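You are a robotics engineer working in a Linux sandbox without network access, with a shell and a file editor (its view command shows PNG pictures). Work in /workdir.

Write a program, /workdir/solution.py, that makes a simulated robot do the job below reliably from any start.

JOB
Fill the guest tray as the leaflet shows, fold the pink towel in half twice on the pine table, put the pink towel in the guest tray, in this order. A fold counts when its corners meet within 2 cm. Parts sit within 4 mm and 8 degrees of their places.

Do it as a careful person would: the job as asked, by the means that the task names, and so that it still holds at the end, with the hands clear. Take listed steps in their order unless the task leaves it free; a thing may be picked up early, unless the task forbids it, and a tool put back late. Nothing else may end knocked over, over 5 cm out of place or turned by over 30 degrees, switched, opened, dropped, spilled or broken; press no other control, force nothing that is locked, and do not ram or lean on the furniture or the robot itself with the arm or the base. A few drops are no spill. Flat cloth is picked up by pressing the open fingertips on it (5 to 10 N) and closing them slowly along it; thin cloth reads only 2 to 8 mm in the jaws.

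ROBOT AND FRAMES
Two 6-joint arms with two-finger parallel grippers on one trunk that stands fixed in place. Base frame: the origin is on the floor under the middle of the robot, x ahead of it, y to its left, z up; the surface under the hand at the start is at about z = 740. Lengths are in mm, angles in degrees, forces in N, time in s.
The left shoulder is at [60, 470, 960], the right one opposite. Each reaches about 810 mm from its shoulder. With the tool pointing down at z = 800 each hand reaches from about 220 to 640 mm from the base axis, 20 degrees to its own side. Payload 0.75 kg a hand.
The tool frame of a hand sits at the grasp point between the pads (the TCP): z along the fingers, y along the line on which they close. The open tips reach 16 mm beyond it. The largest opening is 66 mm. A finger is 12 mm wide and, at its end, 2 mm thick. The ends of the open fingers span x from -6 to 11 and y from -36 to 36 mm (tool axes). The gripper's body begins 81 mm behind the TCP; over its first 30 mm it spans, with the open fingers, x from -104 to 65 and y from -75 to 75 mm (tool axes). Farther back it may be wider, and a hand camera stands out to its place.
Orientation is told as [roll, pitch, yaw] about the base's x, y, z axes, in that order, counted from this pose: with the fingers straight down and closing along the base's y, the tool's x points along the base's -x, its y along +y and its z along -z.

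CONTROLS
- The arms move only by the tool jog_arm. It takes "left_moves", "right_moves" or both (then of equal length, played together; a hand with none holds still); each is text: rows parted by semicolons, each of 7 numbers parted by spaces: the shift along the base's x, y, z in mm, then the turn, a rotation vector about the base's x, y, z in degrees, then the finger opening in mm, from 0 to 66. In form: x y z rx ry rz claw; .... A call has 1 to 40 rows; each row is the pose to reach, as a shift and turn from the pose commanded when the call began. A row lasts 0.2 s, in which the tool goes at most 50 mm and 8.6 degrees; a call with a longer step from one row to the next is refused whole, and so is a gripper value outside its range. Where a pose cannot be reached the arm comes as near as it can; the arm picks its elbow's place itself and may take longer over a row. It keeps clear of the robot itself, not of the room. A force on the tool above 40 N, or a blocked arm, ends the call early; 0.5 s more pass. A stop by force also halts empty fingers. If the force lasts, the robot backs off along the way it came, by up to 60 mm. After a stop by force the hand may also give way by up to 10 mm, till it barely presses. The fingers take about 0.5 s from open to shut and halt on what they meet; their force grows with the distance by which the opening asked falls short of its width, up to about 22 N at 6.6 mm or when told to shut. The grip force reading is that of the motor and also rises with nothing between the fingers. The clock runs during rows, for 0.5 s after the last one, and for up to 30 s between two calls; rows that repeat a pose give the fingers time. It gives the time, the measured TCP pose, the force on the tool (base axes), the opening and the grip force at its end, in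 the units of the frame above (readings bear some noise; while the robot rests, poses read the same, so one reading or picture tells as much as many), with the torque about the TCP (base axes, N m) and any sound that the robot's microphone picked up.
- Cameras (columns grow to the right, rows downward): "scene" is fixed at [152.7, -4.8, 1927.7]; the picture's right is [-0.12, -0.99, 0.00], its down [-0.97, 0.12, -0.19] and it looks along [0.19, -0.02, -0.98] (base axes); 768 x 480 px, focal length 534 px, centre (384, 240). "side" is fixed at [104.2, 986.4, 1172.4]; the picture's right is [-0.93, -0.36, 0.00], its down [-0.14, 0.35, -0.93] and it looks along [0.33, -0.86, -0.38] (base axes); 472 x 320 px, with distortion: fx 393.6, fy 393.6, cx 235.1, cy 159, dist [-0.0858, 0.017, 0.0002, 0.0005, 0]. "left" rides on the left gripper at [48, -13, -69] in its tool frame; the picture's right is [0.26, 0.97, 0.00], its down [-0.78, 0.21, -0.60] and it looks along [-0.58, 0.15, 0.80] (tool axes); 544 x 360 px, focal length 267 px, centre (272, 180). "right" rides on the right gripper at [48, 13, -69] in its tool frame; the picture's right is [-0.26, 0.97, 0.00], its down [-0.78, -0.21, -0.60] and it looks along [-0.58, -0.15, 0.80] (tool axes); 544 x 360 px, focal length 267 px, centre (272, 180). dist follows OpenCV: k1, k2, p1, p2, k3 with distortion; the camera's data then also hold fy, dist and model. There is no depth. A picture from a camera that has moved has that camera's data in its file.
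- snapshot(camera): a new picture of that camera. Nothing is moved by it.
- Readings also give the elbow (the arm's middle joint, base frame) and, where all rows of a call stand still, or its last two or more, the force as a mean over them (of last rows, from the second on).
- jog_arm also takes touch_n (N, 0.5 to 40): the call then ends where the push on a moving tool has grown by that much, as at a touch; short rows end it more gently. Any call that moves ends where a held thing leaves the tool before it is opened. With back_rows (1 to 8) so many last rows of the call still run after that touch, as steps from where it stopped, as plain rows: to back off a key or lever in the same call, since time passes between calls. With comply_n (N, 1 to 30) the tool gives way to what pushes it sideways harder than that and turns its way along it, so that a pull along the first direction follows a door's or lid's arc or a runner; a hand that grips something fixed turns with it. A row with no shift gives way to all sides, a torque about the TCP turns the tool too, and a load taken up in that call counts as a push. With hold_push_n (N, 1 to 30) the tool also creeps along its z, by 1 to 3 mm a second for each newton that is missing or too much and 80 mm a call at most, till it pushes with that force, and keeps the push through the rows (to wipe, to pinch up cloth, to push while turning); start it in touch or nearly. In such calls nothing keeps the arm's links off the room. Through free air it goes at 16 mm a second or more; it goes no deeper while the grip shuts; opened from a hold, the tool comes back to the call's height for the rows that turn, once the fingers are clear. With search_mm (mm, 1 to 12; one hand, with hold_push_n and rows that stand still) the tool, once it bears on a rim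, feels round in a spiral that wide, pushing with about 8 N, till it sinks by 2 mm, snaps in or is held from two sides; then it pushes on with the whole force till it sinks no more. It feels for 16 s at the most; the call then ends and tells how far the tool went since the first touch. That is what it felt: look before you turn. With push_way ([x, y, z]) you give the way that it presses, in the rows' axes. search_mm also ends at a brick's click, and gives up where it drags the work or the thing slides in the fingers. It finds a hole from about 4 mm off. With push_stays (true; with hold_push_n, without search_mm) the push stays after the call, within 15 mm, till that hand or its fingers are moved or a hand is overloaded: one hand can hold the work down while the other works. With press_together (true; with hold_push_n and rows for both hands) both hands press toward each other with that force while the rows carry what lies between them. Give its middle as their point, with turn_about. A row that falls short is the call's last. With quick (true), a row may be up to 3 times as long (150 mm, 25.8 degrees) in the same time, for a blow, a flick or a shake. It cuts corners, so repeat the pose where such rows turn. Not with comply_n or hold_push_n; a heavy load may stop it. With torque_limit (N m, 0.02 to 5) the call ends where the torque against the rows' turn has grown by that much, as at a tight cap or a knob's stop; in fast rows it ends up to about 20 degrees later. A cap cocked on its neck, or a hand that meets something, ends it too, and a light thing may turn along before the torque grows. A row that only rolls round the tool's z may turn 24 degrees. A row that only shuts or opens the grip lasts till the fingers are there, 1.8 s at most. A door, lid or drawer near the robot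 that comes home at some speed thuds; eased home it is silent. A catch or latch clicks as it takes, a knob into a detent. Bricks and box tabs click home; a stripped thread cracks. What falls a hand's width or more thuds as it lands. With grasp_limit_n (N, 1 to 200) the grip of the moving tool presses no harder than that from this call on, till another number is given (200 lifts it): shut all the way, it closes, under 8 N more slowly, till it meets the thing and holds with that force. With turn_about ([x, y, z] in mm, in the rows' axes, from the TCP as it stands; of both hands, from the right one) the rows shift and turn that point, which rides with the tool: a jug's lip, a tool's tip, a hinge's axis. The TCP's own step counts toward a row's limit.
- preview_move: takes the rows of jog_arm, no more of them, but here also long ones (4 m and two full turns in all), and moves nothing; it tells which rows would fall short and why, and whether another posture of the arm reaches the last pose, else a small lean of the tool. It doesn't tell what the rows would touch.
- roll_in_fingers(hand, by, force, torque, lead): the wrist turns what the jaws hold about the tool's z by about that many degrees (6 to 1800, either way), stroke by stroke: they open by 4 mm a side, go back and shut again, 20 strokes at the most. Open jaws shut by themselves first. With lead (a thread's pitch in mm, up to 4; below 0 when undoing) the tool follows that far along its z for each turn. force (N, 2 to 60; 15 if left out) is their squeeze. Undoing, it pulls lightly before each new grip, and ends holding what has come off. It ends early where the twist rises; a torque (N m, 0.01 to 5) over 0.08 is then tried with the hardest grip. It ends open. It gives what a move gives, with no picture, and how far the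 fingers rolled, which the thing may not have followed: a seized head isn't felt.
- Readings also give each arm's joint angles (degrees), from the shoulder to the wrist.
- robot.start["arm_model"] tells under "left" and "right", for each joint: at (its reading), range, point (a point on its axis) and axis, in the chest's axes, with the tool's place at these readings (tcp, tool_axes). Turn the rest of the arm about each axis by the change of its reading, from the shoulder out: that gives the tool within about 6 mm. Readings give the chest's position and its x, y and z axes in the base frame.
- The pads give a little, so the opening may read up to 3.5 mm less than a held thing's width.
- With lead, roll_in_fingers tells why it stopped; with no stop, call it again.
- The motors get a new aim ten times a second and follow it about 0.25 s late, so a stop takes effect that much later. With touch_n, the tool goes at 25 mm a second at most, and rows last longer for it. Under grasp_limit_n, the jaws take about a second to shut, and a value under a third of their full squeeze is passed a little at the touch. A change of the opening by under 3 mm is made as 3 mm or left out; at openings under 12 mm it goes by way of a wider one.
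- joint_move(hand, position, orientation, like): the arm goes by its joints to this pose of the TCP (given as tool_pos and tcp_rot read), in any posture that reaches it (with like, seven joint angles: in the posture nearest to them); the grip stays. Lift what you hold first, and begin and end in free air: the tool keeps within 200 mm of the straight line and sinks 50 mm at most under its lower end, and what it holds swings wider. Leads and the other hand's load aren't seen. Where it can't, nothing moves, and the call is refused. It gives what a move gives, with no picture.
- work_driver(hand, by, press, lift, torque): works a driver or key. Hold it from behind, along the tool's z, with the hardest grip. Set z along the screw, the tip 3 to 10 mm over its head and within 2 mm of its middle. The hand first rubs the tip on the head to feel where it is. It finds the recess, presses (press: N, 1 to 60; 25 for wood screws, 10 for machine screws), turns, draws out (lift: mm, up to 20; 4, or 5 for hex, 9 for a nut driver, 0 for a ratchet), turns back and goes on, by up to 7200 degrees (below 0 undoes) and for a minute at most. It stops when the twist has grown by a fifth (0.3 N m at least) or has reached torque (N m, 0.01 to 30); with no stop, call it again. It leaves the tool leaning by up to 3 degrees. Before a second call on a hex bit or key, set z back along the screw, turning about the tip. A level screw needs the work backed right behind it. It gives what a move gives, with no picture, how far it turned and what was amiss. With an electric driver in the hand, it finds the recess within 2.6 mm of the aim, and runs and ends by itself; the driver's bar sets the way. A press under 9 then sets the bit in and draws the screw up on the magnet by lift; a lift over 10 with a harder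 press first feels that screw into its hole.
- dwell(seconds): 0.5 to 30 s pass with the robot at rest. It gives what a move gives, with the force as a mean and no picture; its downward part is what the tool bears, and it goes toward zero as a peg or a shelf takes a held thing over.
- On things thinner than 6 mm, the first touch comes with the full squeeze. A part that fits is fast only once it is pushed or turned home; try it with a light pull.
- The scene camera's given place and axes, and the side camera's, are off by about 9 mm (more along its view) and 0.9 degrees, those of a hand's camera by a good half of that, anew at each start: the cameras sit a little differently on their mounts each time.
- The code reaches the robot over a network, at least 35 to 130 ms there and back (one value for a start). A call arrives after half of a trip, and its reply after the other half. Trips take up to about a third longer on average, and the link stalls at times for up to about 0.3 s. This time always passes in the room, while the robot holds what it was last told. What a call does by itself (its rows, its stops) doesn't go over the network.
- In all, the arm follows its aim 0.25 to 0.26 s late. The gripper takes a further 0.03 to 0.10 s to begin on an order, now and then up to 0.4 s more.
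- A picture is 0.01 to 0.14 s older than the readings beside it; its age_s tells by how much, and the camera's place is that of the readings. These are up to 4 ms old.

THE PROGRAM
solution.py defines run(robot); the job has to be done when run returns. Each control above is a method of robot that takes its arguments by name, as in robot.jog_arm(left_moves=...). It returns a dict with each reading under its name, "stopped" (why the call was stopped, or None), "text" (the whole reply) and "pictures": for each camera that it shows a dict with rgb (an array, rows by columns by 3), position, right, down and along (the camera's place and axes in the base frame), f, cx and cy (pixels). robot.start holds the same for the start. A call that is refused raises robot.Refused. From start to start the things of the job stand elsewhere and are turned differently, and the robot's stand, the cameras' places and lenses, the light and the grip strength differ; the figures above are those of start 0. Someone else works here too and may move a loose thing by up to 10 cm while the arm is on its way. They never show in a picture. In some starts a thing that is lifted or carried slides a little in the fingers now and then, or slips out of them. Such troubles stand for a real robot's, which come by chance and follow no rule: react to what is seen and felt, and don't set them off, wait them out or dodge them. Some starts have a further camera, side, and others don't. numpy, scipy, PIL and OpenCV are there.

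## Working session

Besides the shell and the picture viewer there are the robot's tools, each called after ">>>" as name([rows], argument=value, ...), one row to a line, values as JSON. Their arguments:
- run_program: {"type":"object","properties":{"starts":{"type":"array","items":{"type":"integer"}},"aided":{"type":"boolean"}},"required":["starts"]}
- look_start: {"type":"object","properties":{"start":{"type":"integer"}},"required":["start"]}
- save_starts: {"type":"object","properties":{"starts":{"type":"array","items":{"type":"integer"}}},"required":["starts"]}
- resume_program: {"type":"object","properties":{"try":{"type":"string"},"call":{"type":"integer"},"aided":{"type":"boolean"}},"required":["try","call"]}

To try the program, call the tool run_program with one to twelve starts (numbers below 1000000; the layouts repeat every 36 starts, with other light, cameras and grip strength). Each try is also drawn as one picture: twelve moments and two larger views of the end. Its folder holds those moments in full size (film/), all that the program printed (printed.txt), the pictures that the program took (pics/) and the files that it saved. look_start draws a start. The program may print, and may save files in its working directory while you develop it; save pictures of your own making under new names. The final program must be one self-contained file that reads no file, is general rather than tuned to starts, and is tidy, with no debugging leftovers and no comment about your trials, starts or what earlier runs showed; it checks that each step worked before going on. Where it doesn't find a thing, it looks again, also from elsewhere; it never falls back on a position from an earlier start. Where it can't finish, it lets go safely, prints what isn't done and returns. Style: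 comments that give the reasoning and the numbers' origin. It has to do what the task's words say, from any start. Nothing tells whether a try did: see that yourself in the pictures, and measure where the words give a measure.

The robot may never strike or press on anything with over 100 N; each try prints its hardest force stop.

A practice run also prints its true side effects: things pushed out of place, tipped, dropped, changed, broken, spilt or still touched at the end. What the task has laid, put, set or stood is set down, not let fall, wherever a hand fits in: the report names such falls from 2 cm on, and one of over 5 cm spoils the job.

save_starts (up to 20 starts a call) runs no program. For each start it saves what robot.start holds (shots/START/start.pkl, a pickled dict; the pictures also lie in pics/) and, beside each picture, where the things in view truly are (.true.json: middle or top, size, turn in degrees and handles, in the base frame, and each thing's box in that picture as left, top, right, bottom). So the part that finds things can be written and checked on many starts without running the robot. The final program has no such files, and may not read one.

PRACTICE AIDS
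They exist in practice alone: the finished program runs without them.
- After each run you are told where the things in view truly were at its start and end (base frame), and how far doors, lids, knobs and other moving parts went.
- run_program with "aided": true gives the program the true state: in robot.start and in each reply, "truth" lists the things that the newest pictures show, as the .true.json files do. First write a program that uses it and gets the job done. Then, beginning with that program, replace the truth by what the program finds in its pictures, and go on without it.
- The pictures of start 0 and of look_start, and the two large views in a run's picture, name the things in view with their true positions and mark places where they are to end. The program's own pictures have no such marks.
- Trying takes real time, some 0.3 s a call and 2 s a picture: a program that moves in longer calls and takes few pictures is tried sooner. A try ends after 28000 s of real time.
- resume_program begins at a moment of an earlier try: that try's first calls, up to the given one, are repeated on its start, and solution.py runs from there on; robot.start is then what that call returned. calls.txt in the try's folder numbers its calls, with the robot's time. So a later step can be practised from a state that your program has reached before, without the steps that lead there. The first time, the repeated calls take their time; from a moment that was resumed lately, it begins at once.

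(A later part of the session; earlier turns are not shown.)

>>> run_program(starts=[217,220,223,226,229,232,235,238,241,244,247,250], aided=true)

```text
start 217: the program ran to its end; ended at 1041 s after 617 calls; force stops 1, the hardest at 44 N; side effects: none; picture: runs/096_start217/film.png
truly, at the start (base frame, mm): soap dish middle [330.0, 393.0, 750.0], turned 160.0 degrees; guest soap middle [630.0, 375.0, 752.0], turned 109.0 degrees; tumbler middle [612.0, 119.0, 784.0], turned 130.0 degrees; guest lotion middle [288.0, 227.0, 780.0], turned -5.0 degrees; guest shampoo middle [355.0, 212.0, 780.0], turned 168.0 degrees; pink towel middle [447.0, -31.0, 760.0], its own corners [[339.0, -60.0, 743.0], [439.0, -106.0, 743.0], [590.0, -128.0, 743.0], [355.0, -52.0, 793.0]], 28% lying open; pine table top [615.0, -100.0, 740.0], turned -90.0 degrees; guest tray top [445.0, -338.0, 745.0], turned -90.0 degrees; guest tray middle [445.0, -385.0, 752.0], turned -90.0 degrees
truly, at the end (base frame, mm): soap dish middle [367.0, -480.0, 755.0], turned 90.0 degrees; guest soap middle [365.0, -480.0, 761.0], turned -91.0 degrees; tumbler middle [533.0, -482.0, 789.0], turned 41.0 degrees; guest lotion middle [457.0, -460.0, 784.0], turned -159.0 degrees; guest shampoo middle [457.0, -502.0, 784.0], turned 79.0 degrees; pink towel middle [439.0, -331.0, 759.0], its own corners [[330.0, -286.0, 765.0], [315.0, -286.0, 761.0], [327.0, -281.0, 751.0], [342.0, -281.0, 748.0]], 26% lying open; pine table top [615.0, -100.0, 740.0], turned -90.0 degrees; guest tray top [445.0, -338.0, 745.0], turned -90.0 degrees; guest tray middle [445.0, -385.0, 752.0], turned -90.0 degrees
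done 1040.8

start 220: the program ran to its end; ended at 1034 s after 588 calls; force stops 0; side effects: none; picture: runs/096_start220/film.png
truly, at the start (base frame, mm): soap dish middle [551.0, 453.0, 750.0], turned 176.0 degrees; guest soap middle [316.0, 325.0, 752.0], turned 105.0 degrees; tumbler middle [638.0, 233.0, 784.0], turned 129.0 degrees; guest lotion middle [389.0, 279.0, 780.0], turned -3.0 degrees; guest shampoo middle [430.0, 379.0, 780.0], turned -54.0 degrees; pink towel middle [373.0, 56.0, 760.0], its own corners [[255.0, 74.0, 743.0], [342.0, -9.0, 743.0], [492.0, -76.0, 743.0], [277.0, 60.0, 775.0]], 29% lying open; pine table top [565.0, 0.0, 740.0], turned -90.0 degrees; guest tray top [395.0, -238.0, 745.0], turned -90.0 degrees; guest tray middle [395.0, -285.0, 752.0], turned -90.0 degrees
truly, at the end (base frame, mm): soap dish middle [318.0, -381.0, 755.0], turned -91.0 degrees; guest soap middle [317.0, -380.0, 761.0], turned -91.0 degrees; tumbler middle [485.0, -380.0, 789.0], turned 32.0 degrees; guest lotion middle [407.0, -361.0, 784.0], turned -23.0 degrees; guest shampoo middle [408.0, -402.0, 784.0], turned -169.0 degrees; pink towel middle [393.0, 92.0, 753.0], its own corners [[334.0, -14.0, 748.0], [334.0, -11.0, 743.0], [344.0, -11.0, 766.0], [333.0, -18.0, 754.0]], 27% lying open; pine table top [565.0, 0.0, 740.0], turned -90.0 degrees; guest tray top [395.0, -238.0, 745.0], turned -90.0 degrees
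CRASH RuntimeError('time')

start 223: the program ran to its end; ended at 992 s after 565 calls; force stops 1, the hardest at 40 N; side effects: none; picture: runs/096_start223/film.png
truly, at the start (base frame, mm): soap dish middle [499.0, 442.0, 750.0], turned 77.0 degrees; guest soap middle [341.0, 387.0, 752.0], turned 7.0 degrees; tumbler middle [638.0, 513.0, 784.0], turned 89.0 degrees; guest lotion middle [339.0, 515.0, 780.0], turned -90.0 degrees; guest shampoo middle [276.0, 421.0, 780.0], turned 64.0 degrees; pink towel middle [404.0, 92.0, 759.0], its own corners [[292.0, 125.0, 743.0], [365.0, 35.0, 743.0], [524.0, -40.0, 743.0], [308.0, 100.0, 789.0]], 28% lying open; pine table top [565.0, 50.0, 740.0], turned -90.0 degrees; guest tray top [395.0, -188.0, 745.0], turned -90.0 degrees; guest tray middle [395.0, -235.0, 752.0], turned -90.0 degrees
truly, at the end (base frame, mm): soap dish middle [318.0, -331.0, 755.0], turned -90.0 degrees; guest soap middle [318.0, -331.0, 761.0], turned -90.0 degrees; tumbler middle [485.0, -332.0, 789.0], turned 35.0 degrees; guest lotion middle [407.0, -311.0, 784.0], turned -127.0 degrees; guest shampoo middle [408.0, -352.0, 784.0], turned -39.0 degrees; pink towel middle [398.0, -176.0, 757.0], its own corners [[290.0, -115.0, 754.0], [293.0, -117.0, 748.0], [292.0, -126.0, 769.0], [289.0, -120.0, 762.0]], 27% lying open; pine table top [565.0, 50.0, 740.0], turned -90.0 degrees; guest tray top [395.0, -188.0, 745.0], turned -90.0 degrees
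done 992.3

start 226: the program ran to its end; ended at 290 s after 203 calls; force stops 0; side effects: none; picture: runs/096_start226/film.png
truly, at the start (base frame, mm): soap dish middle [520.0, 258.0, 750.0], turned -17.0 degrees; guest soap middle [521.0, 474.0, 752.0], turned -128.0 degrees; tumbler middle [651.0, 465.0, 784.0], turned -172.0 degrees; guest lotion middle [362.0, 330.0, 780.0], turned 31.0 degrees; guest shampoo middle [613.0, 313.0, 780.0], turned -31.0 degrees; pink towel middle [408.0, 81.0, 761.0], its own corners [[297.0, 76.0, 743.0], [391.0, 5.0, 743.0], [535.0, -41.0, 745.0], [322.0, 79.0, 798.0]], 26% lying open; pine table top [565.0, 0.0, 740.0], turned -90.0 degrees; guest tray top [395.0, -238.0, 745.0], turned -90.0 degrees; guest tray middle [395.0, -285.0, 752.0], turned -90.0 degrees
truly, at the end (base frame, mm): soap dish middle [317.0, -380.0, 755.0], turned -90.0 degrees; guest soap middle [317.0, -383.0, 761.0], turned 88.0 degrees; tumbler middle [651.0, 465.0, 784.0], turned -172.0 degrees; guest lotion middle [362.0, 330.0, 780.0], turned 31.0 degrees; guest shampoo middle [613.0, 313.0, 780.0], turned -31.0 degrees; pink towel middle [408.0, 81.0, 761.0], its own corners [[297.0, 76.0, 743.0], [391.0, 5.0, 743.0], [535.0, -41.0, 745.0], [322.0, 79.0, 798.0]], 26% lying open; pine table top [565.0, 0.0, 740.0], turned -90.0 degrees; guest tray top [395.0, -238.0, 745.0], turned -90.0 degrees
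FAILED the soap dish is not in its place: no way was found to take it to the tray

start 229: the program ran to its end; ended at 951 s after 562 calls; force stops 1, the hardest at 40 N; side effects: none; picture: runs/096_start229/film.png
truly, at the start (base frame, mm): soap dish middle [496.0, 295.0, 750.0], turned -6.0 degrees; guest soap middle [335.0, 220.0, 752.0], turned 118.0 degrees; tumbler middle [597.0, 95.0, 784.0], turned -128.0 degrees; guest lotion middle [583.0, 376.0, 780.0], turned -91.0 degrees; guest shampoo middle [587.0, 285.0, 780.0], turned -19.0 degrees; pink towel middle [518.0, 3.0, 760.0], its own corners [[410.0, -8.0, 743.0], [492.0, -64.0, 743.0], [647.0, -102.0, 743.0], [420.0, 3.0, 796.0]], 28% lying open; pine table top [615.0, -100.0, 740.0], turned -90.0 degrees; guest tray top [445.0, -338.0, 745.0], turned -90.0 degrees; guest tray middle [445.0, -385.0, 752.0], turned -90.0 degrees
truly, at the end (base frame, mm): soap dish middle [366.0, -481.0, 755.0], turned -90.0 degrees; guest soap middle [366.0, -481.0, 761.0], turned 90.0 degrees; tumbler middle [536.0, -481.0, 789.0], turned 174.0 degrees; guest lotion middle [457.0, -459.0, 784.0], turned -127.0 degrees; guest shampoo middle [458.0, -503.0, 784.0], turned -118.0 degrees; pink towel middle [433.0, -327.0, 759.0], its own corners [[315.0, -270.0, 754.0], [330.0, -268.0, 763.0], [338.0, -280.0, 748.0], [327.0, -271.0, 750.0]], 26% lying open; pine table top [615.0, -100.0, 740.0], turned -90.0 degrees; guest tray top [445.0, -338.0, 745.0], turned -90.0 degrees; guest tray middle [445.0, -385.0, 752.0], turned -90.0 degrees
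done 950.5

start 232: the program ran to its end; ended at 911 s after 540 calls; force stops 0; side effects: none; picture: runs/096_start232/film.png
truly, at the start (base frame, mm): soap dish middle [450.0, 246.0, 750.0], turned 81.0 degrees; guest soap middle [443.0, 440.0, 752.0], turned -76.0 degrees; tumbler middle [328.0, 343.0, 784.0], turned -67.0 degrees; guest lotion middle [715.0, 222.0, 780.0], turned -6.0 degrees; guest shampoo middle [572.0, 399.0, 780.0], turned 103.0 degrees; pink towel middle [471.0, -66.0, 760.0], its own corners [[388.0, -143.0, 743.0], [484.0, -139.0, 748.0], [639.0, -117.0, 744.0], [406.0, -121.0, 805.0]], 28% lying open; pine table top [615.0, -100.0, 740.0], turned -90.0 degrees; guest tray top [445.0, -338.0, 745.0], turned -90.0 degrees
truly, at the end (base frame, mm): soap dish middle [367.0, -480.0, 758.0], turned -90.0 degrees; guest soap middle [368.0, -480.0, 764.0], turned 89.0 degrees; tumbler middle [535.0, -480.0, 789.0], turned -169.0 degrees; guest lotion middle [460.0, -458.0, 784.0], turned 24.0 degrees; guest shampoo middle [458.0, -502.0, 784.0], turned -2.0 degrees; pink towel middle [478.0, 186.0, 747.0], its own corners [[313.0, 78.0, 749.0], [559.0, -33.0, 743.0], [350.0, 276.0, 743.0], [542.0, 431.0, 749.0]], 63% lying open; pine table top [615.0, -100.0, 740.0], turned -90.0 degrees; guest tray top [447.0, -337.0, 745.0], turned -90.0 degrees; guest tray middle [447.0, -384.0, 752.0], turned -90.0 degrees
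CRASH RuntimeError('time')

start 235: the program ran to its end; ended at 1074 s after 629 calls; force stops 0; side effects: none; picture: runs/096_start235/film.png
truly, at the start (base frame, mm): soap dish middle [745.0, 307.0, 750.0], turned 26.0 degrees; guest soap middle [507.0, 456.0, 752.0], turned -106.0 degrees; tumbler middle [296.0, 244.0, 784.0], turned 37.0 degrees; guest lotion middle [680.0, 153.0, 780.0], turned 63.0 degrees; guest shampoo middle [328.0, 381.0, 780.0], turned -128.0 degrees; pink towel middle [371.0, 58.0, 759.0], its own corners [[262.0, 54.0, 743.0], [348.0, -17.0, 743.0], [503.0, -65.0, 743.0], [282.0, 63.0, 801.0]], 27% lying open; pine table top [565.0, 0.0, 740.0], turned -90.0 degrees; guest tray top [395.0, -238.0, 745.0], turned -90.0 degrees; guest tray middle [395.0, -285.0, 752.0], turned -90.0 degrees
truly, at the end (base frame, mm): soap dish middle [318.0, -380.0, 755.0], turned -90.0 degrees; guest soap middle [315.0, -379.0, 761.0], turned 89.0 degrees; tumbler middle [485.0, -381.0, 789.0], turned -44.0 degrees; guest lotion middle [408.0, -360.0, 784.0], turned 49.0 degrees; guest shampoo middle [408.0, -403.0, 784.0], turned 118.0 degrees; pink towel middle [380.0, -228.0, 759.0], its own corners [[279.0, -175.0, 748.0], [265.0, -176.0, 756.0], [265.0, -179.0, 765.0], [277.0, -174.0, 766.0]], 26% lying open; pine table top [565.0, 0.0, 740.0], turned -90.0 degrees; guest tray top [395.0, -238.0, 745.0], turned -90.0 degrees
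done 1073.9

start 238: the program ran to its end; ended at 1003 s after 589 calls; force stops 0; side effects: none; picture: runs/096_start238/film.png
truly, at the start (base frame, mm): soap dish middle [304.0, 416.0, 750.0], turned -41.0 degrees; guest soap middle [324.0, 250.0, 752.0], turned -60.0 degrees; tumbler middle [420.0, 472.0, 784.0], turned -129.0 degrees; guest lotion middle [311.0, 327.0, 780.0], turned -70.0 degrees; guest shampoo middle [432.0, 225.0, 780.0], turned 76.0 degrees; pink towel middle [437.0, 64.0, 760.0], its own corners [[319.0, 70.0, 743.0], [405.0, 3.0, 743.0], [567.0, -51.0, 743.0], [340.0, 53.0, 789.0]], 28% lying open; pine table top [565.0, -50.0, 740.0], turned -90.0 degrees; guest tray top [395.0, -288.0, 745.0], turned -90.0 degrees
truly, at the end (base frame, mm): soap dish middle [318.0, -432.0, 755.0], turned 90.0 degrees; guest soap middle [318.0, -434.0, 761.0], turned -90.0 degrees; tumbler middle [486.0, -430.0, 789.0], turned 96.0 degrees; guest lotion middle [408.0, -410.0, 784.0], turned -70.0 degrees; guest shampoo middle [407.0, -452.0, 784.0], turned 54.0 degrees; pink towel middle [393.0, -282.0, 757.0], its own corners [[287.0, -216.0, 758.0], [303.0, -205.0, 770.0], [293.0, -221.0, 748.0], [291.0, -218.0, 753.0]], 27% lying open; pine table top [565.0, -50.0, 740.0], turned -90.0 degrees; guest tray top [395.0, -288.0, 745.0], turned -90.0 degrees; guest tray middle [395.0, -335.0, 752.0], turned -90.0 degrees
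done 1003.4

start 241: the program ran to its end; ended at 1033 s after 601 calls; force stops 0; side effects: none; picture: runs/096_start241/film.png
truly, at the start (base frame, mm): soap dish middle [347.0, 293.0, 750.0], turned 93.0 degrees; guest soap middle [602.0, 240.0, 752.0], turned -156.0 degrees; tumbler middle [465.0, 412.0, 784.0], turned -18.0 degrees; guest lotion middle [537.0, 124.0, 780.0], turned 79.0 degrees; guest shampoo middle [517.0, 267.0, 780.0], turned 78.0 degrees; pink towel middle [458.0, -25.0, 761.0], its own corners [[374.0, -98.0, 743.0], [470.0, -99.0, 748.0], [625.0, -65.0, 746.0], [393.0, -72.0, 802.0]], 29% lying open; pine table top [615.0, -100.0, 740.0], turned -90.0 degrees; guest tray top [445.0, -338.0, 745.0], turned -90.0 degrees; guest tray middle [445.0, -385.0, 752.0], turned -90.0 degrees
truly, at the end (base frame, mm): soap dish middle [368.0, -481.0, 755.0], turned 90.0 degrees; guest soap middle [367.0, -482.0, 761.0], turned -92.0 degrees; tumbler middle [534.0, -480.0, 789.0], turned -126.0 degrees; guest lotion middle [458.0, -460.0, 784.0], turned -51.0 degrees; guest shampoo middle [459.0, -504.0, 784.0], turned -23.0 degrees; pink towel middle [449.0, -322.0, 757.0], its own corners [[341.0, -264.0, 754.0], [347.0, -263.0, 748.0], [347.0, -261.0, 770.0], [336.0, -264.0, 762.0]], 26% lying open; pine table top [615.0, -100.0, 740.0], turned -90.0 degrees; guest tray top [445.0, -338.0, 745.0], turned -90.0 degrees; guest tray middle [445.0, -385.0, 752.0], turned -90.0 degrees
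done 1032.8

start 244: the program ran to its end; ended at 1018 s after 618 calls; force stops 0; side effects: none; picture: runs/096_start244/film.png
truly, at the start (base frame, mm): soap dish middle [327.0, 360.0, 750.0], turned -29.0 degrees; guest soap middle [562.0, 230.0, 752.0], turned 68.0 degrees; tumbler middle [572.0, 447.0, 784.0], turned 109.0 degrees; guest lotion middle [739.0, 264.0, 780.0], turned 57.0 degrees; guest shampoo middle [584.0, 352.0, 780.0], turned -27.0 degrees; pink towel middle [459.0, 59.0, 761.0], its own corners [[362.0, 0.0, 743.0], [452.0, -19.0, 749.0], [607.0, -21.0, 744.0], [373.0, 28.0, 797.0]], 28% lying open; pine table top [615.0, 0.0, 740.0], turned -90.0 degrees; guest tray top [445.0, -238.0, 745.0], turned -90.0 degrees; guest tray middle [445.0, -285.0, 752.0], turned -90.0 degrees
truly, at the end (base frame, mm): soap dish middle [367.0, -381.0, 755.0], turned -90.0 degrees; guest soap middle [367.0, -382.0, 761.0], turned -88.0 degrees; tumbler middle [534.0, -383.0, 789.0], turned -27.0 degrees; guest lotion middle [456.0, -361.0, 784.0], turned 117.0 degrees; guest shampoo middle [457.0, -402.0, 784.0], turned -116.0 degrees; pink towel middle [440.0, -228.0, 759.0], its own corners [[327.0, -172.0, 759.0], [329.0, -173.0, 773.0], [338.0, -176.0, 748.0], [335.0, -176.0, 753.0]], 25% lying open; pine table top [615.0, 0.0, 740.0], turned -90.0 degrees; guest tray top [445.0, -238.0, 745.0], turned -90.0 degrees
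done 1018.1

start 247: the program ran to its end; ended at 942 s after 572 calls; force stops 0; side effects: none; picture: runs/096_start247/film.png
truly, at the start (base frame, mm): soap dish middle [572.0, 203.0, 750.0], turned -84.0 degrees; guest soap middle [377.0, 369.0, 752.0], turned 89.0 degrees; tumbler middle [351.0, 255.0, 784.0], turned -21.0 degrees; guest lotion middle [462.0, 406.0, 780.0], turned -59.0 degrees; guest shampoo middle [553.0, 352.0, 780.0], turned -167.0 degrees; pink towel middle [417.0, 15.0, 762.0], its own corners [[317.0, -40.0, 743.0], [407.0, -64.0, 748.0], [557.0, -61.0, 745.0], [329.0, -11.0, 797.0]], 28% lying open; pine table top [565.0, -50.0, 740.0], turned -90.0 degrees; guest tray top [395.0, -288.0, 745.0], turned -90.0 degrees; guest tray middle [395.0, -335.0, 752.0], turned -90.0 degrees
truly, at the end (base frame, mm): soap dish middle [318.0, -431.0, 755.0], turned 89.0 degrees; guest soap middle [317.0, -432.0, 761.0], turned -90.0 degrees; tumbler middle [485.0, -431.0, 789.0], turned -155.0 degrees; guest lotion middle [409.0, -411.0, 784.0], turned -96.0 degrees; guest shampoo middle [408.0, -453.0, 784.0], turned 92.0 degrees; pink towel middle [401.0, -276.0, 757.0], its own corners [[296.0, -207.0, 753.0], [299.0, -213.0, 748.0], [306.0, -210.0, 769.0], [293.0, -208.0, 759.0]], 26% lying open; pine table top [565.0, -50.0, 740.0], turned -90.0 degrees; guest tray top [395.0, -288.0, 745.0], turned -90.0 degrees; guest tray middle [395.0, -335.0, 752.0], turned -90.0 degrees
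done 942.0

start 250: the program ran to its end; ended at 902 s after 591 calls; force stops 0; side effects: none; picture: runs/096_start250/film.png
truly, at the start (base frame, mm): soap dish middle [502.0, 282.0, 750.0], turned 121.0 degrees; guest soap middle [426.0, 400.0, 752.0], turned -121.0 degrees; tumbler middle [701.0, 259.0, 784.0], turned 177.0 degrees; guest lotion middle [396.0, 236.0, 780.0], turned -126.0 degrees; guest shampoo middle [598.0, 225.0, 780.0], turned -76.0 degrees; pink towel middle [411.0, 22.0, 761.0], its own corners [[298.0, 12.0, 743.0], [412.0, -59.0, 743.0], [573.0, -57.0, 743.0], [319.0, -14.0, 801.0]], 28% lying open; pine table top [565.0, -50.0, 740.0], turned -90.0 degrees; guest tray top [395.0, -288.0, 745.0], turned -90.0 degrees
truly, at the end (base frame, mm): soap dish middle [322.0, -432.0, 755.0], turned 90.0 degrees; guest soap middle [319.0, -432.0, 761.0], turned 90.0 degrees; tumbler middle [492.0, -431.0, 789.0], turned -74.0 degrees; guest lotion middle [413.0, -411.0, 784.0], turned -172.0 degrees; guest shampoo middle [414.0, -453.0, 784.0], turned 173.0 degrees; pink towel middle [405.0, -275.0, 757.0], its own corners [[300.0, -230.0, 766.0], [293.0, -222.0, 759.0], [298.0, -214.0, 754.0], [299.0, -213.0, 748.0]], 27% lying open; pine table top [565.0, -50.0, 740.0], turned -90.0 degrees; guest tray top [399.0, -288.0, 745.0], turned -89.0 degrees; guest tray middle [399.0, -335.0, 752.0], turned -89.0 degrees
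CRASH RuntimeError('time')
```

```bash
cd /workdir; grep -n -v "^   fit" runs/096_start226/log.txt | tail -60; grep -n "fit soap dish\|LOOK\|fit guest tray\|fit guest soap" runs/096_start226/log.txt | tail -130 | head -90
```

```text
131:LOOK 30 left t=149.1 call 113
134:LOOK 31 scene t=154.6 call 115
141:PLAN guest soap right tilt 0 w 40 spot None 
142:LOOK 32 right t=160.1 call 117
144:LOOK 33 right t=161.8 call 119
146:LOOK 34 right t=169.2 call 125
148:   hold 39.2 [0.5 0.1 0.1] [0.1 0.2 0.4]
149:STOP stopped in row 3 (right hand): the held thing left the tool; the commanded pose is now the measured one
150:FAILED the guest soap has slipped
151:LOOK 35 scene t=178.3 call 130
158:LOOK 36 right t=182.6 call 132
159:    trial 1.29 [281  -6 740] [ 0.  0. 10.]
161:PLAN guest soap right tilt 0 w 40 spot None 
162:LOOK 37 right t=187.5 call 134
164:LOOK 38 right t=189.4 call 136
166:LOOK 39 right t=193.8 call 140
168:   hold 39.2 [0.7 0.1 0. ] [-0.   0.2  0.3]
169:LOOK 40 right t=208.4 call 152
174:   hold 39.2 [ 0.1  0.1 -3.4] [0.1 0.2 0. ]
175:LOOK 41 right t=210.4 call 154
179:   hold 39.2 [-0.   0.  -0.1] [-0.   0.1  0. ]
180:   above [ 0.1 -0.3 17.6]
181:   first 5.013510907876139
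182:LOOK 42 right t=214.8 call 158
186:   hold 39.2 [ 0. -0. -0.] [-0. -0.  0.]
187:   down [-0.8  0.   6.2] 5.469584749097887
188:LOOK 43 right t=217.3 call 161
192:   released [-0.3 -2.6 -0.1]
193:LOOK 44 scene t=220.3 call 163
199:LOOK 45 right t=223.1 call 165
201:FAILED no way was found to take it to the tray
202:LOOK 46 scene t=227.4 call 167
208:LOOK 47 right t=230.0 call 169
210:FAILED no way was found to take it to the tray
211:LOOK 48 scene t=234.2 call 171
217:LOOK 49 right t=236.9 call 173
219:FAILED no way was found to take it to the tray
220:LOOK 50 scene t=241.4 call 175
226:LOOK 51 right t=244.1 call 177
228:FAILED no way was found to take it to the tray
229:LOOK 52 scene t=247.7 call 179
235:LOOK 53 right t=250.3 call 181
237:FAILED no way was found to take it to the tray
238:LOOK 54 scene t=254.7 call 183
244:LOOK 55 right t=257.3 call 185
246:FAILED no way was found to take it to the tray
247:LOOK 56 scene t=261.7 call 187
253:LOOK 57 right t=264.4 call 189
255:FAILED no way was found to take it to the tray
256:LOOK 58 scene t=268.8 call 191
262:LOOK 59 right t=271.4 call 193
264:FAILED no way was found to take it to the tray
265:LOOK 60 scene t=276.0 call 195
271:LOOK 61 right t=278.6 call 197
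273:FAILED no way was found to take it to the tray
274:LOOK 62 scene t=283.0 call 199
280:LOOK 63 right t=285.7 call 201
282:FAILED no way was found to take it to the tray
283:LOOK 64 scene t=290.0 call 203
289:FAILED the soap dish is not in its place: no way was found to take it to the tray
76:LOOK 17 scene t=73.4 call 52
77:   fit guest tray True 165/180/186 chi 0.2 sd 0.29 err [ 1.2 -3.5  0. ] yaw -0.0 tilt 0.3/0
78:   fit soap dish True 26/26/26 chi 1.4 sd 0.10 err [ 1.5 -1.1  0. ] yaw 0.3 tilt 0.0/0
79:   fit guest soap True 41/41/41 chi 1.7 sd 0.23 err [ 2.4  1.3 -0.3] yaw -0.4 tilt 0.0/0
84:LOOK 18 right t=78.5 call 54
85:   fit soap dish True 57/57/57 chi 2.3 sd 0.23 err [ 1.7 -1.2  0. ] yaw 0.4 tilt 0.0/0
86:LOOK 19 right t=80.3 call 56
87:   fit soap dish True 77/77/77 chi 0.5 sd 0.30 err [ 1.8 -1.2 -0. ] yaw 0.5 tilt 0.1/0
88:LOOK 20 right t=84.5 call 60
89:   fit soap dish True 73/73/90 chi 0.5 sd 0.39 err [ 2.2 -1.4  0.1] yaw 0.5 tilt 0.6/1
91:LOOK 21 right t=97.9 call 71
92:   fit guest tray True 175/175/386 chi 0.9 sd 0.26 err [ 2.1 -3.   0.1] yaw -0.0 tilt 0.2/0
93:   fit soap dish True 72/72/90 chi 0.5 sd 0.42 err [ 2.5 -3.8 -1.6] yaw 0.1 tilt 0.5/1
95:LOOK 22 right t=99.8 call 73
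96:   fit guest tray True 257/258/371 chi 1.4 sd 0.35 err [ 2.1 -3.   0.1] yaw -0.0 tilt 0.2/0
97:   fit soap dish True 72/72/90 chi 0.1 sd 0.35 err [ 2.1 -3.6 -0.7] yaw -0.1 tilt 0.6/0
101:LOOK 23 right t=105.7 call 78
102:   fit guest tray True 226/230/351 chi 0.3 sd 0.26 err [ 2.  -3.1  0.1] yaw -0.1 tilt 0.2/0
103:   fit soap dish True 67/67/90 chi 0.1 sd 0.30 err [ 2.4 -3.9 -0.9] yaw -0.2 tilt 0.2/0
106:LOOK 24 right t=108.5 call 81
107:   fit guest tray True 285/286/380 chi 0.5 sd 0.32 err [ 2.  -3.1  0.1] yaw -0.1 tilt 0.2/0
108:   fit soap dish True 78/78/78 chi 0.1 sd 0.20 err [ 2.3 -3.9 -1.3] yaw -0.2 tilt 0.5/0
110:LOOK 25 scene t=111.5 call 83
111:   fit guest tray True 121/136/186 chi 0.5 sd 0.25 err [ 2.2 -3.   0.1] yaw -0.1 tilt 0.2/0
112:   fit soap dish True 25/25/25 chi 2.2 sd 0.24 err [ 2.1 -3.5 -0.9] yaw -0.2 tilt 0.5/0
113:   fit guest soap True 41/41/41 chi 1.5 sd 0.22 err [ 2.8  0.3 -0.3] yaw -0.5 tilt 0.0/0
118:LOOK 26 left t=115.3 call 85
121:   fit guest soap True 46/46/46 chi 8.5 sd 0.17 err [ 2.5  0.5 -0.2] yaw -0.5 tilt 0.0/0
122:LOOK 27 left t=117.3 call 87
123:   fit guest soap True 65/65/65 chi 1.2 sd 0.35 err [ 2.4  0.7 -0.2] yaw -0.4 tilt 0.1/0
124:LOOK 28 left t=121.9 call 91
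125:   fit guest soap True 62/62/84 chi 0.5 sd 0.40 err [ 2.7  0.2 -0.7] yaw -0.6 tilt 0.3/0
127:LOOK 29 left t=144.8 call 109
128:   fit guest tray False 24/24/42 chi 0.7 sd 0.24 
129:   fit guest soap True 62/62/84 chi 1.9 sd 0.44 err [ 2.5 -1.   0.8] yaw -0.2 tilt 0.2/0
131:LOOK 30 left t=149.1 call 113
132:   fit guest tray False 31/31/48 chi 0.4 sd 0.11 
133:   fit guest soap True 55/55/55 chi 0.2 sd 0.22 err [ 2.1 -1.4  0. ] yaw -0.1 tilt 0.0/0
134:LOOK 31 scene t=154.6 call 115
135:   fit guest tray True 121/136/186 chi 0.4 sd 0.25 err [ 1.9 -2.7  0.1] yaw -0.1 tilt 0.2/0
136:   fit soap dish True 25/25/25 chi 1.5 sd 0.22 err [ 1.8 -3.3 -0.6] yaw -0.1 tilt 0.5/0
137:   fit guest soap True 33/37/37 chi 4.8 sd 0.27 err [ 4.4 -1.1  0. ] yaw 0.1 tilt 0.0/0
142:LOOK 32 right t=160.1 call 117
143:   fit guest soap True 66/70/70 chi 3.9 sd 0.25 err [ 4.  -1.5  0. ] yaw 0.1 tilt 0.0/0
144:LOOK 33 right t=161.8 call 119
145:   fit guest soap True 71/71/71 chi 0.4 sd 0.38 err [ 4.  -1.4  0. ] yaw 0.0 tilt 0.0/0
146:LOOK 34 right t=169.2 call 125
147:   fit guest soap True 67/67/83 chi 0.5 sd 0.34 err [ 3.6 -1.5  0.5] yaw -0.1 tilt 0.7/0
151:LOOK 35 scene t=178.3 call 130
152:   fit guest tray True 121/136/186 chi 0.3 sd 0.24 err [ 1.2 -2.5  0.1] yaw -0.1 tilt 0.2/0
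153:   fit soap dish True 25/25/25 chi 1.3 sd 0.19 err [ 1.1 -3.2 -0.3] yaw -0.1 tilt 0.4/0
154:   fit guest soap True 33/37/37 chi 1.5 sd 0.24 err [-0.9 -1.9 -0. ] yaw -0.4 tilt 0.0/0
158:LOOK 36 right t=182.6 call 132
160:   fit guest soap True 67/70/70 chi 2.4 sd 0.37 err [ 2.9 -2.2  0. ] yaw -0.2 tilt 0.0/0
162:LOOK 37 right t=187.5 call 134
163:   fit guest soap True 67/70/70 chi 0.6 sd 0.24 err [ 2.3 -2.4  0. ] yaw -0.2 tilt 0.0/0
164:LOOK 38 right t=189.4 call 136
165:   fit guest soap True 70/71/71 chi 0.3 sd 0.32 err [ 2.5 -2.   0. ] yaw -0.3 tilt 0.0/0
166:LOOK 39 right t=193.8 call 140
167:   fit guest soap True 66/67/83 chi 0.5 sd 0.35 err [ 2.  -1.9  0.3] yaw -0.5 tilt 0.7/0
169:LOOK 40 right t=208.4 call 152
170:   fit guest tray True 190/198/380 chi 0.5 sd 0.28 err [ 1.3 -2.6  0.1] yaw -0.1 tilt 0.2/0
171:   fit soap dish True 35/35/79 chi 1.2 sd 0.31 err [ 1.2 -3.3 -0.7] yaw -0.0 tilt 0.5/0
172:   fit guest soap False 34/66/84 chi 6.1 sd 0.62 
173:   fit guest soap True 65/65/81 chi 0.2 sd 0.34 err [ 1.6 -3.   0.2] yaw -0.2 tilt 0.3/1
175:LOOK 41 right t=210.4 call 154
176:   fit guest tray True 220/231/385 chi 0.5 sd 0.32 err [ 1.2 -2.6  0.1] yaw -0.1 tilt 0.2/0
177:   fit soap dish True 35/35/81 chi 0.3 sd 0.36 err [ 1.2 -3.3 -0.9] yaw -0.0 tilt 0.5/0
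178:   fit guest soap True 54/54/81 chi 0.2 sd 0.43 err [ 1.7 -3.1 -0.5] yaw -0.1 tilt 0.8/2
182:LOOK 42 right t=214.8 call 158
183:   fit guest tray True 251/253/388 chi 0.6 sd 0.29 err [ 0.7 -2.8  0.1] yaw -0.1 tilt 0.2/0
184:   fit soap dish True 43/43/78 chi 1.9 sd 0.27 err [ 1.4 -3.6 -1. ] yaw -0.0 tilt 0.3/0
185:   fit guest soap True 46/47/81 chi 0.4 sd 0.42 err [ 1.4 -3.6 -0.8] yaw -0.3 tilt 0.6/2
188:LOOK 43 right t=217.3 call 161
189:   fit guest tray True 253/257/373 chi 0.2 sd 0.29 err [ 1.  -2.8  0.1] yaw -0.1 tilt 0.2/0
190:   fit soap dish True 65/65/72 chi 0.9 sd 0.25 err [ 1.3 -3.6 -1. ] yaw -0.0 tilt 0.3/0
191:   fit guest soap True 56/64/70 chi 1.3 sd 0.23 err [ 1.2 -2.5 -1.1] yaw 0.2 tilt 1.4/0
193:LOOK 44 scene t=220.3 call 163
194:   fit guest tray True 121/136/186 chi 0.6 sd 0.24 err [ 1.1 -2.1  0.1] yaw -0.1 tilt 0.2/0
195:   fit soap dish True 18/25/25 chi 1.3 sd 0.18 err [-13.3  13.3   3.2] yaw 88.0 tilt 0.3/0
199:LOOK 45 right t=223.1 call 165
200:   fit guest soap True 18/19/70 chi 2.2 sd 0.25 err [ 1.3 -2.3 -1. ] yaw 0.1 tilt 1.3/0
202:LOOK 46 scene t=227.4 call 167
203:   fit guest tray True 126/150/186 chi 0.3 sd 0.25 err [ 1.2 -2.   0.1] yaw -0.1 tilt 0.2/0
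204:   fit soap dish True 18/25/25 chi 1.2 sd 0.18 err [-13.3  13.3   3.5] yaw 87.9 tilt 0.5/0
208:LOOK 47 right t=230.0 call 169
209:   fit guest soap True 19/19/70 chi 1.8 sd 0.21 err [ 1.3 -2.2 -1. ] yaw 0.1 tilt 1.3/0
211:LOOK 48 scene t=234.2 call 171
212:   fit guest tray True 126/150/186 chi 0.2 sd 0.24 err [ 1.2 -2.   0.1] yaw -0.1 tilt 0.2/0
213:   fit soap dish True 18/25/25 chi 1.1 sd 0.17 err [-13.3  13.4   3.7] yaw 88.0 tilt 0.7/0
```

```bash
cd /workdir; for d in runs/096_*; do echo == $d; grep -h "TRIAL\|hover\|SEEN\|creased\|FAILED\|FILLED\|DONE\|before\|STOP\|rehover" $d/log.txt | cut -c1-190; done
```

```text
== runs/096_start217
STOP stopped in row 5 (left hand): the force on the tool passed its limit at 44 N (the readings are from after the stop); the commanded pose is now the measured one
FAILED the fingers missed the soap dish
FAILED the guest soap looks seated from close by, but not from afar
FILLED 478.6
FAILED the towel has not opened
TRIAL {'SECOND_AIM': 27, 'SWAY': 46}
  hover [np.int64(2), np.int64(2)] ['err [[2, 4, -3]]', 'err [[-5, 5, -3]]'] len 435 432
  SEEN1 5 [[2,-4]] true 1 [[-1,-5],[-2,-5]]
  SEEN1 8 [[-1,8],[-2,7],[-3,6]] true 8 [[1,4],[3,-4]]
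  creased 0
  SEEN2 24 [[2,-4],[15,11],[12,17],[-3,-1],[2,-5],[3,-6]] true 24 [[-2,-5],[-5,-7],[-3,-7],[0,16]]
  before [319, -14, 3] [[-3, -2, 7], [-1, -2, 16], [2, 21, 38]] max 24
  creased 0
  SEEN3 15 [[-1,15],[-4,11],[-5,10]] true 16 [[-3,14],[-9,10],[-11,3],[-7,-1]]
DONE t793 open 0.27 stack [335, -266, 748] [[-6, -4, 9], [-8, -11, 14], [-4, -15, 19]] max 16 [44.3, 65.5]
FAILED again
FAILED the towel had to be fetched
TRIAL {'SECOND_AIM': 22, 'SWAY': 36}
  hover [np.int64(2), np.int64(2)] ['err [[3, 4, -3]]', 'err [[-6, 9, -4]]'] len 440 438
  SEEN1 5 [[2,-4]] true 5 [[4,-4],[-1,-6]]
  SEEN1 14 [[10,10],[9,9],[1,0]] true 14 [[14,6],[3,-3]]
  creased 0
  SEEN2 20 [[2,-4],[5,-10],[6,-4],[-4,-20],[-3,-20],[-3,-20]] true 20 [[3,-6],[-3,-10],[-7,-23],[2,-7]]
  before [329, -8, 3] [[-6, -4, 5], [-10, -17, 7], [-1, -1, 21]] max 20
  creased 0
  SEEN3 15 [[-13,3],[-15,1],[-15,0]] true 27 [[7,4],[-8,4],[-20,-1],[-5,-1]]
DONE t1038 open 0.26 stack [342, -281, 748] [[-15, 0, 3], [-27, -5, 13], [-12, -5, 17]] max 27 [44.3, 65.9]
== runs/096_start220
FILLED 456.7
TRIAL {'SECOND_AIM': 22, 'SWAY': 46}
  hover [np.int64(2), np.int64(2)] ['err [[-4, -2, -4]]', 'err [[-6, 1, -3]]'] len 437 431
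  SEEN1 1 [[-1,0]] true 5 [[5,2],[0,1]]
  SEEN1 5 [[1,5],[1,5],[0,3]] true 7 [[3,4],[0,-2]]
  creased 0
  SEEN2 17 [[-1,0],[-3,3],[-3,9],[-10,-6],[-9,-8],[-9,-8]] true 17 [[4,2],[-2,0],[-8,-6],[-3,10]]
  before [332, -11, 3] [[-6, -2, 5], [-12, -8, 11], [-7, 8, 26]] max 17
  creased 0
  SEEN3 3 [[3,2],[3,2],[2,0]] true 15 [[15,-2],[11,-1],[4,2],[19,0]]
DONE t753 open 0.27 stack [293, -167, 748] [[-4, 1, 6], [-11, 4, 12], [4, 2, 26]] max 15 [43.7, 66.1]
FAILED again
FAILED the towel had to be fetched
FAILED the left hand has lost the towel
TRIAL {'SECOND_AIM': 22, 'SWAY': 36}
  hover [np.int64(2), np.int64(2)] ['err [[-4, -4, -4]]', 'err [[-3, 0, -3]]'] len 437 434
  SEEN1 4 [[4,-1]] true 5 [[3,5],[6,1]]
  SEEN1 15 [[-1,15],[-1,15],[-3,13]] true 14 [[0,14],[2,0]]
  creased 1011
FAILED a corner is turned back
== runs/096_start223
FILLED 452.1
FAILED no two opposite corners of the towel were found
STOP stopped in row 9 (right hand): the force on the tool passed its limit at 40 N (the readings are from after the stop); the commanded pose is now the measured one
FAILED stopped in row 9 (right hand): the force on the tool passed its limit at 40 N (the readings are from after the stop); the commanded pose is now the measured one
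TRIAL {'SECOND_AIM': 27, 'SWAY': 46}
  hover [np.int64(2), np.int64(2)] ['err [[-8, 5, -8]]', 'err [[-9, 1, -4]]'] len 430 434
  SEEN1 3 [[1,-3]] true 4 [[10,-6],[6,-4]]
  SEEN1 7 [[2,7],[1,6],[1,5]] true 6 [[12,4],[10,-2]]
  creased 0
  SEEN2 19 [[1,-3],[5,9],[5,15],[-5,0],[-5,-1],[-2,-2]] true 23 [[8,-6],[-1,-3],[-1,-2],[5,17]]
  before [338, -9, 4] [[-9, 3, 5], [-9, 4, 17], [-3, 23, 32]] max 23
  creased 0
  SEEN3 13 [[0,13],[-1,12],[-2,11]] true 11 [[5,9],[2,11],[1,6],[4,0]]
DONE t988 open 0.27 stack [293, -117, 748] [[-3, 2, 6], [-4, -3, 14], [-1, -9, 21]] max 11 [44.0, 65.9]
== runs/096_start226
STOP stopped in row 3 (right hand): the held thing left the tool; the commanded pose is now the measured one
FAILED the guest soap has slipped
FAILED no way was found to take it to the tray
FAILED no way was found to take it to the tray
FAILED no way was found to take it to the tray
FAILED no way was found to take it to the tray
FAILED no way was found to take it to the tray
FAILED no way was found to take it to the tray
FAILED no way was found to take it to the tray
FAILED no way was found to take it to the tray
FAILED no way was found to take it to the tray
FAILED no way was found to take it to the tray
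FAILED the soap dish is not in its place: no way was found to take it to the tray
== runs/096_start229
FAILED the soap dish has been moved
FILLED 412.3
FAILED no two opposite corners of the towel were found
FAILED no two opposite corners of the towel were found
STOP stopped in row 11 (left hand): the force on the tool passed its limit at 40 N (the readings are from after the stop); the commanded pose is now the measured one
FAILED stopped in row 11 (left hand): the force on the tool passed its limit at 40 N (the readings are from after the stop); the commanded pose is now the measured one
FAILED the left hand has lost the towel
STOP stopped in row 12 (left hand): the held thing left the tool; the commanded pose is now the measured one
FAILED stopped in row 12 (left hand): the held thing left the tool; the commanded pose is now the measured one
TRIAL {'SECOND_AIM': 22, 'SWAY': 36}
  hover [np.int64(2), np.int64(1)] ['err [[6, 4, -3]]', 'err [[5, 5, -4]]'] len 436 438
  rehover err [[5, 6, -4]]
  SEEN1 2 [[-1,-1]] true 4 [[-6,-5],[-9,-3]]
  SEEN1 9 [[-7,6],[-7,6],[-9,3]] true 8 [[-14,0],[-10,-7]]
  creased 228
  SEEN2 21 [[-1,-1],[-2,5],[-11,11],[-8,-9],[-7,-9],[-6,-10]] true 19 [[-6,-4],[-11,-3],[-16,-13],[-19,6]]
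  before [322, -22, 3] [[-5, 1, 5], [-10, -9, 11], [-13, 10, 15]] max 19
  creased 92
FAILED a corner of the towel is not where it was
  creased 61
  SEEN3 14 [[-13,-2],[-14,-3],[-14,-3]] true 25 [[0,-16],[-11,-7],[-23,-6],[-8,-4]]
DONE t947 open 0.26 stack [338, -280, 748] [[-11, 9, 2], [-23, 10, 6], [-8, 12, 15]] max 25 [44.0, 66.0]
== runs/096_start232
FILLED 421.8
TRIAL {'SECOND_AIM': 27, 'SWAY': 36}
  hover [np.int64(2), np.int64(2)] ['err [[-3, -2, -3]]', 'err [[-4, -2, -3]]'] len 434 432
  SEEN1 3 [[-1,-3]] true 1 [[0,0],[-1,0]]
  SEEN1 23 [[-7,22],[-8,21],[-10,19]] true 16 [[-7,20],[5,9]]
  creased 218
  SEEN2 23 [[-1,-3],[1,11],[-9,17],[-5,2],[-4,1],[3,-3]] true 18 [[1,2],[-3,1],[-2,2],[-8,18]]
  before [327, -9, 3] [[-4, -1, 8], [-3, 0, 24], [-9, 16, 25]] max 18
  creased 0
FAILED a corner of the towel is not where it was
  creased 0
  SEEN3 17 [[-14,-4],[-14,-5],[-15,-7]] true 17 [[0,-3],[-11,-3],[-11,-8],[3,2]]
DONE t714 open 0.27 stack [350, -264, 748] [[-11, 0, 5], [-11, -5, 11], [3, 5, 21]] max 17 [43.9, 66.0]
FAILED again
FAILED the towel had to be fetched
FAILED the towel has not opened
== runs/096_start235
FILLED 408.9
TRIAL {'SECOND_AIM': 27, 'SWAY': 36}
  hover [np.int64(2), np.int64(2)] ['err [[2, 2, -8]]', 'err [[3, -3, -3]]'] len 430 433
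  SEEN1 5 [[-4,-2]] true 6 [[-15,1],[-9,-1]]
  SEEN1 17 [[0,17],[-1,16],[-1,15]] true 18 [[-6,15],[-5,-3]]
  creased 1255
FAILED a corner is turned back
FAILED the towel has not opened
FAILED the left hand has lost the towel
FAILED the left hand has lost the towel
TRIAL {'SECOND_AIM': 22, 'SWAY': 36}
  hover [np.int64(2), np.int64(1)] ['err [[3, 3, -3]]', 'err [[2, 1, -8]]'] len 432 431
  rehover err [[2, 0, -8]]
  SEEN1 3 [[0,-3]] true 7 [[1,-5],[-5,-2]]
  SEEN1 10 [[7,5],[2,3],[-1,-2]] true 6 [[-5,2],[-8,-3]]
  creased 0
  SEEN2 13 [[0,-3],[-2,1],[-3,7],[-4,-4],[-4,-5],[-3,-5]] true 11 [[1,-3],[-7,-1],[-9,-5],[-7,5]]
  before [324, -10, 3] [[-8, 2, 6], [-10, -2, 11], [-8, 8, 17]] max 11
  creased 0
  SEEN3 11 [[-10,0],[-11,-2],[-11,-2]] true 15 [[-1,0],[-15,-1],[-15,-4],[-3,1]]
DONE t1070 open 0.26 stack [279, -175, 748] [[-14, -1, 8], [-14, -4, 17], [-2, 1, 18]] max 15 [43.8, 65.5]
== runs/096_start238
FILLED 412.2
TRIAL {'SECOND_AIM': 22, 'SWAY': 46}
  hover [np.int64(2), np.int64(2)] ['err [[-2, 2, -3]]', 'err [[0, 4, -5]]'] len 436 436
  SEEN1 14 [[13,-5]] true 11 [[1,-2],[12,-5]]
  SEEN1 12 [[4,11],[4,11],[3,10]] true 11 [[2,9],[-1,-2]]
  creased 410
  SEEN2 51 [[13,-5],[46,7],[48,13],[-1,0],[13,-16],[15,-17]] true 45 [[-1,-2],[10,-7],[9,34],[4,-11]]
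FAILED its corners lie 51 mm apart
FAILED no two opposite corners of the towel were found
TRIAL {'SECOND_AIM': 27, 'SWAY': 36}
  hover [np.int64(2), np.int64(2)] ['err [[-3, 5, -3]]', 'err [[2, 4, -3]]'] len 431 435
  SEEN1 8 [[7,-4]] true 3 [[8,-7],[6,-5]]
  SEEN1 27 [[-23,12],[-25,11],[-25,10]] true 16 [[-26,9],[-13,0]]
  creased 0
  SEEN2 26 [[7,-4],[16,1],[-9,7],[-3,-8],[-2,-9],[-1,-10]] true 23 [[7,-8],[2,-6],[-4,-11],[-11,6]]
  before [324, -12, 3] [[-5, 2, 5], [-11, -3, 9], [-18, 14, 23]] max 23
  creased 0
FAILED a corner of the towel is not where it was
  creased 0
  SEEN3 25 [[6,3],[-15,-10],[-15,-11]] true 19 [[-10,-16],[-12,-13],[-16,-11],[0,0]]
DONE t1000 open 0.27 stack [293, -221, 748] [[-2, 3, 5], [-6, 5, 10], [10, 16, 22]] max 19 [44.3, 65.9]
== runs/096_start241
FILLED 440.6
TRIAL {'SECOND_AIM': 22, 'SWAY': 46}
  hover [np.int64(2), np.int64(2)] ['err [[-2, 2, -3]]', 'err [[-2, 1, -3]]'] len 434 433
  SEEN1 4 [[4,-1]] true 7 [[10,-4],[5,1]]
  SEEN1 6 [[3,5],[2,5],[1,3]] true 5 [[-1,4],[-3,-1]]
  creased 0
  SEEN2 14 [[4,-1],[2,-3],[3,3],[-2,0],[5,-9],[7,-10]] true 13 [[8,-4],[0,-1],[5,-9],[2,4]]
  before [334, -13, 3] [[-8, 3, 5], [-3, -5, 12], [-6, 8, 24]] max 13
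  creased 0
  SEEN3 12 [[-12,1],[-12,0],[-12,0]] true 13 [[-4,-2],[-9,1],[-10,-6],[2,0]]
DONE t690 open 0.26 stack [341, -274, 748] [[-5, 3, 6], [-6, -4, 12], [6, 2, 22]] max 13 [44.1, 66.1]
FAILED again
STOP stopped in row 30 (right hand): the held thing left the tool; the commanded pose is now the measured one
STOP stopped in row 2 (right hand): the held thing left the tool; the commanded pose is now the measured one
FAILED the towel had to be fetched
TRIAL {'SECOND_AIM': 27, 'SWAY': 36}
  hover [np.int64(2), np.int64(2)] ['err [[-3, 1, -3]]', 'err [[-2, 1, -3]]'] len 433 435
  SEEN1 4 [[0,-4]] true 2 [[2,-1],[1,-3]]
  SEEN1 8 [[1,8],[0,8],[0,7]] true 9 [[-2,7],[-4,-2]]
  creased 0
  SEEN2 16 [[0,-4],[-4,1],[-5,7],[-5,-7],[-5,-8],[-3,-9]] true 14 [[2,0],[-2,-3],[-4,-8],[-4,6]]
  before [332, -8, 3] [[-4, -3, 6], [-6, -8, 14], [-6, 6, 21]] max 14
  creased 0
FAILED a corner of the towel is not where it was
  creased 0
  SEEN3 11 [[-8,-2],[-9,-4],[-10,-5]] true 11 [[3,-1],[-3,-2],[-8,-2],[3,1]]
DONE t1030 open 0.26 stack [347, -263, 748] [[-6, -1, 6], [-11, -1, 14], [0, 2, 22]] max 11 [44.1, 65.7]
== runs/096_start244
FILLED 423.9
TRIAL {'SECOND_AIM': 27, 'SWAY': 46}
  hover [np.int64(2), np.int64(2)] ['err [[-1, 0, -7]]', 'err [[0, -1, -5]]'] len 435 436
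  SEEN1 5 [[3,-4]] true 2 [[3,-1],[4,-3]]
  SEEN1 14 [[8,11],[8,11],[1,-1]] true 13 [[4,10],[-2,-1]]
  creased 97
  SEEN2 29 [[3,-4],[6,5],[7,11],[0,-16],[0,-16],[2,-17]] true 27 [[2,-2],[0,-6],[-1,-14],[3,13]]
  before [340, -12, 3] [[-2, -4, 5], [-3, -12, 19], [1, 15, 28]] max 27
  creased 0
  SEEN3 23 [[-18,12],[-19,11],[-21,8]] true 22 [[-9,15],[-17,14],[-21,10],[0,4]]
DONE t652 open 0.26 stack [337, -166, 748] [[-8, -1, 5], [-12, -5, 17], [9, -11, 18]] max 22 [44.1, 66.0]
FAILED again
FAILED the towel had to be fetched
STOP stopped (left hand): the held thing left the tool; the commanded pose is now the measured one
FAILED stopped (left hand): the held thing left the tool; the commanded pose is now the measured one
TRIAL {'SECOND_AIM': 22, 'SWAY': 46}
  hover [np.int64(2), np.int64(2)] ['err [[-2, 1, -6]]', 'err [[-1, 4, -3]]'] len 433 436
  SEEN1 5 [[4,-3]] true 2 [[4,-3],[4,-1]]
  SEEN1 15 [[-8,13],[-8,13],[-9,11]] true 11 [[-11,10],[-9,-1]]
  creased 0
  SEEN2 17 [[4,-3],[4,3],[-6,8],[-9,-8],[-8,-8],[-7,-9]] true 17 [[2,0],[-1,1],[-9,-7],[-7,10]]
  before [327, -14, 3] [[-3, 1, 5], [-11, -7, 11], [-9, 10, 24]] max 17
  creased 0
  SEEN3 2 [[1,2],[0,2],[0,1]] true 12 [[11,-1],[8,-1],[0,3],[2,2]]
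DONE t1015 open 0.25 stack [338, -176, 748] [[-3, 0, 5], [-11, 4, 11], [-9, 3, 25]] max 12 [44.1, 65.7]
== runs/096_start247
FILLED 433.2
TRIAL {'SECOND_AIM': 27, 'SWAY': 36}
  hover [np.int64(2), np.int64(2)] ['err [[-5, -4, -3]]', 'err [[-2, -5, -7]]'] len 434 434
  SEEN1 3 [[3,1]] true 4 [[5,4],[5,8]]
  SEEN1 5 [[-2,5],[-3,4],[-4,3]] true 5 [[-3,9],[-3,4]]
  creased 0
  SEEN2 18 [[3,1],[-4,7],[-8,13],[-6,-3],[-6,-4],[-4,-5]] true 16 [[3,6],[-3,10],[-4,4],[-5,20]]
  before [331, -9, 3] [[-6, 4, 4], [-7, -2, 13], [-8, 14, 17]] max 16
  creased 0
  SEEN3 18 [[-16,-2],[-17,-3],[-18,-5]] true 17 [[-7,-1],[-12,5],[-10,2],[5,8]]
DONE t667 open 0.26 stack [289, -224, 748] [[-5, 6, 4], [-3, 3, 15], [12, 9, 16]] max 17 [44.5, 66.0]
FAILED again
FAILED the towel had to be fetched
TRIAL {'SECOND_AIM': 27, 'SWAY': 46}
  hover [np.int64(2), np.int64(2)] ['err [[-5, -6, -3]]', 'err [[-2, -4, -5]]'] len 433 436
  SEEN1 6 [[-5,-3]] true 1 [[0,7],[0,6]]
  SEEN1 9 [[1,9],[1,8],[0,7]] true 9 [[0,14],[-3,5]]
  creased 0
  SEEN2 20 [[-5,-3],[-7,11],[-7,17],[-13,-1],[-13,-2],[-12,-2]] true 20 [[0,11],[-9,9],[-11,6],[-6,25]]
  before [331, -3, 3] [[-9, -2, 5], [-11, -5, 13], [-6, 14, 24]] max 20
  creased 0
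  SEEN3 5 [[4,2],[2,0],[2,0]] true 13 [[13,3],[10,9],[7,8],[20,6]]
DONE t939 open 0.26 stack [299, -213, 748] [[-3, 6, 5], [-6, 5, 11], [7, 3, 21]] max 13 [44.5, 66.0]
== runs/096_start250
FAILED the tumbler does not go into its seat
FILLED 606.3
TRIAL {'SECOND_AIM': 22, 'SWAY': 46}
  hover [np.int64(2), np.int64(2)] ['err [[4, -2, -3]]', 'err [[4, 0, -4]]'] len 438 435
  SEEN1 2 [[-2,0]] true 5 [[-1,2],[-6,1]]
  SEEN1 10 [[1,10],[1,10],[0,8]] true 10 [[-6,9],[-7,-1]]
  creased 195
  SEEN2 27 [[-2,0],[7,18],[7,24],[-6,3],[-2,-2],[0,-2]] true 27 [[-2,4],[-10,3],[-9,0],[-2,26]]
  before [326, -7, 3] [[-8, -1, 5], [-7, -4, 10], [0, 22, 35]] max 27
  creased 0
  SEEN3 18 [[-4,17],[-4,17],[-7,9]] true 17 [[-8,20],[-9,19],[-14,11],[-7,3]]
DONE t898 open 0.27 stack [299, -213, 748] [[-1, -1, 6], [-6, -9, 11], [1, -17, 18]] max 17 [44.5, 65.9]
FAILED again
```

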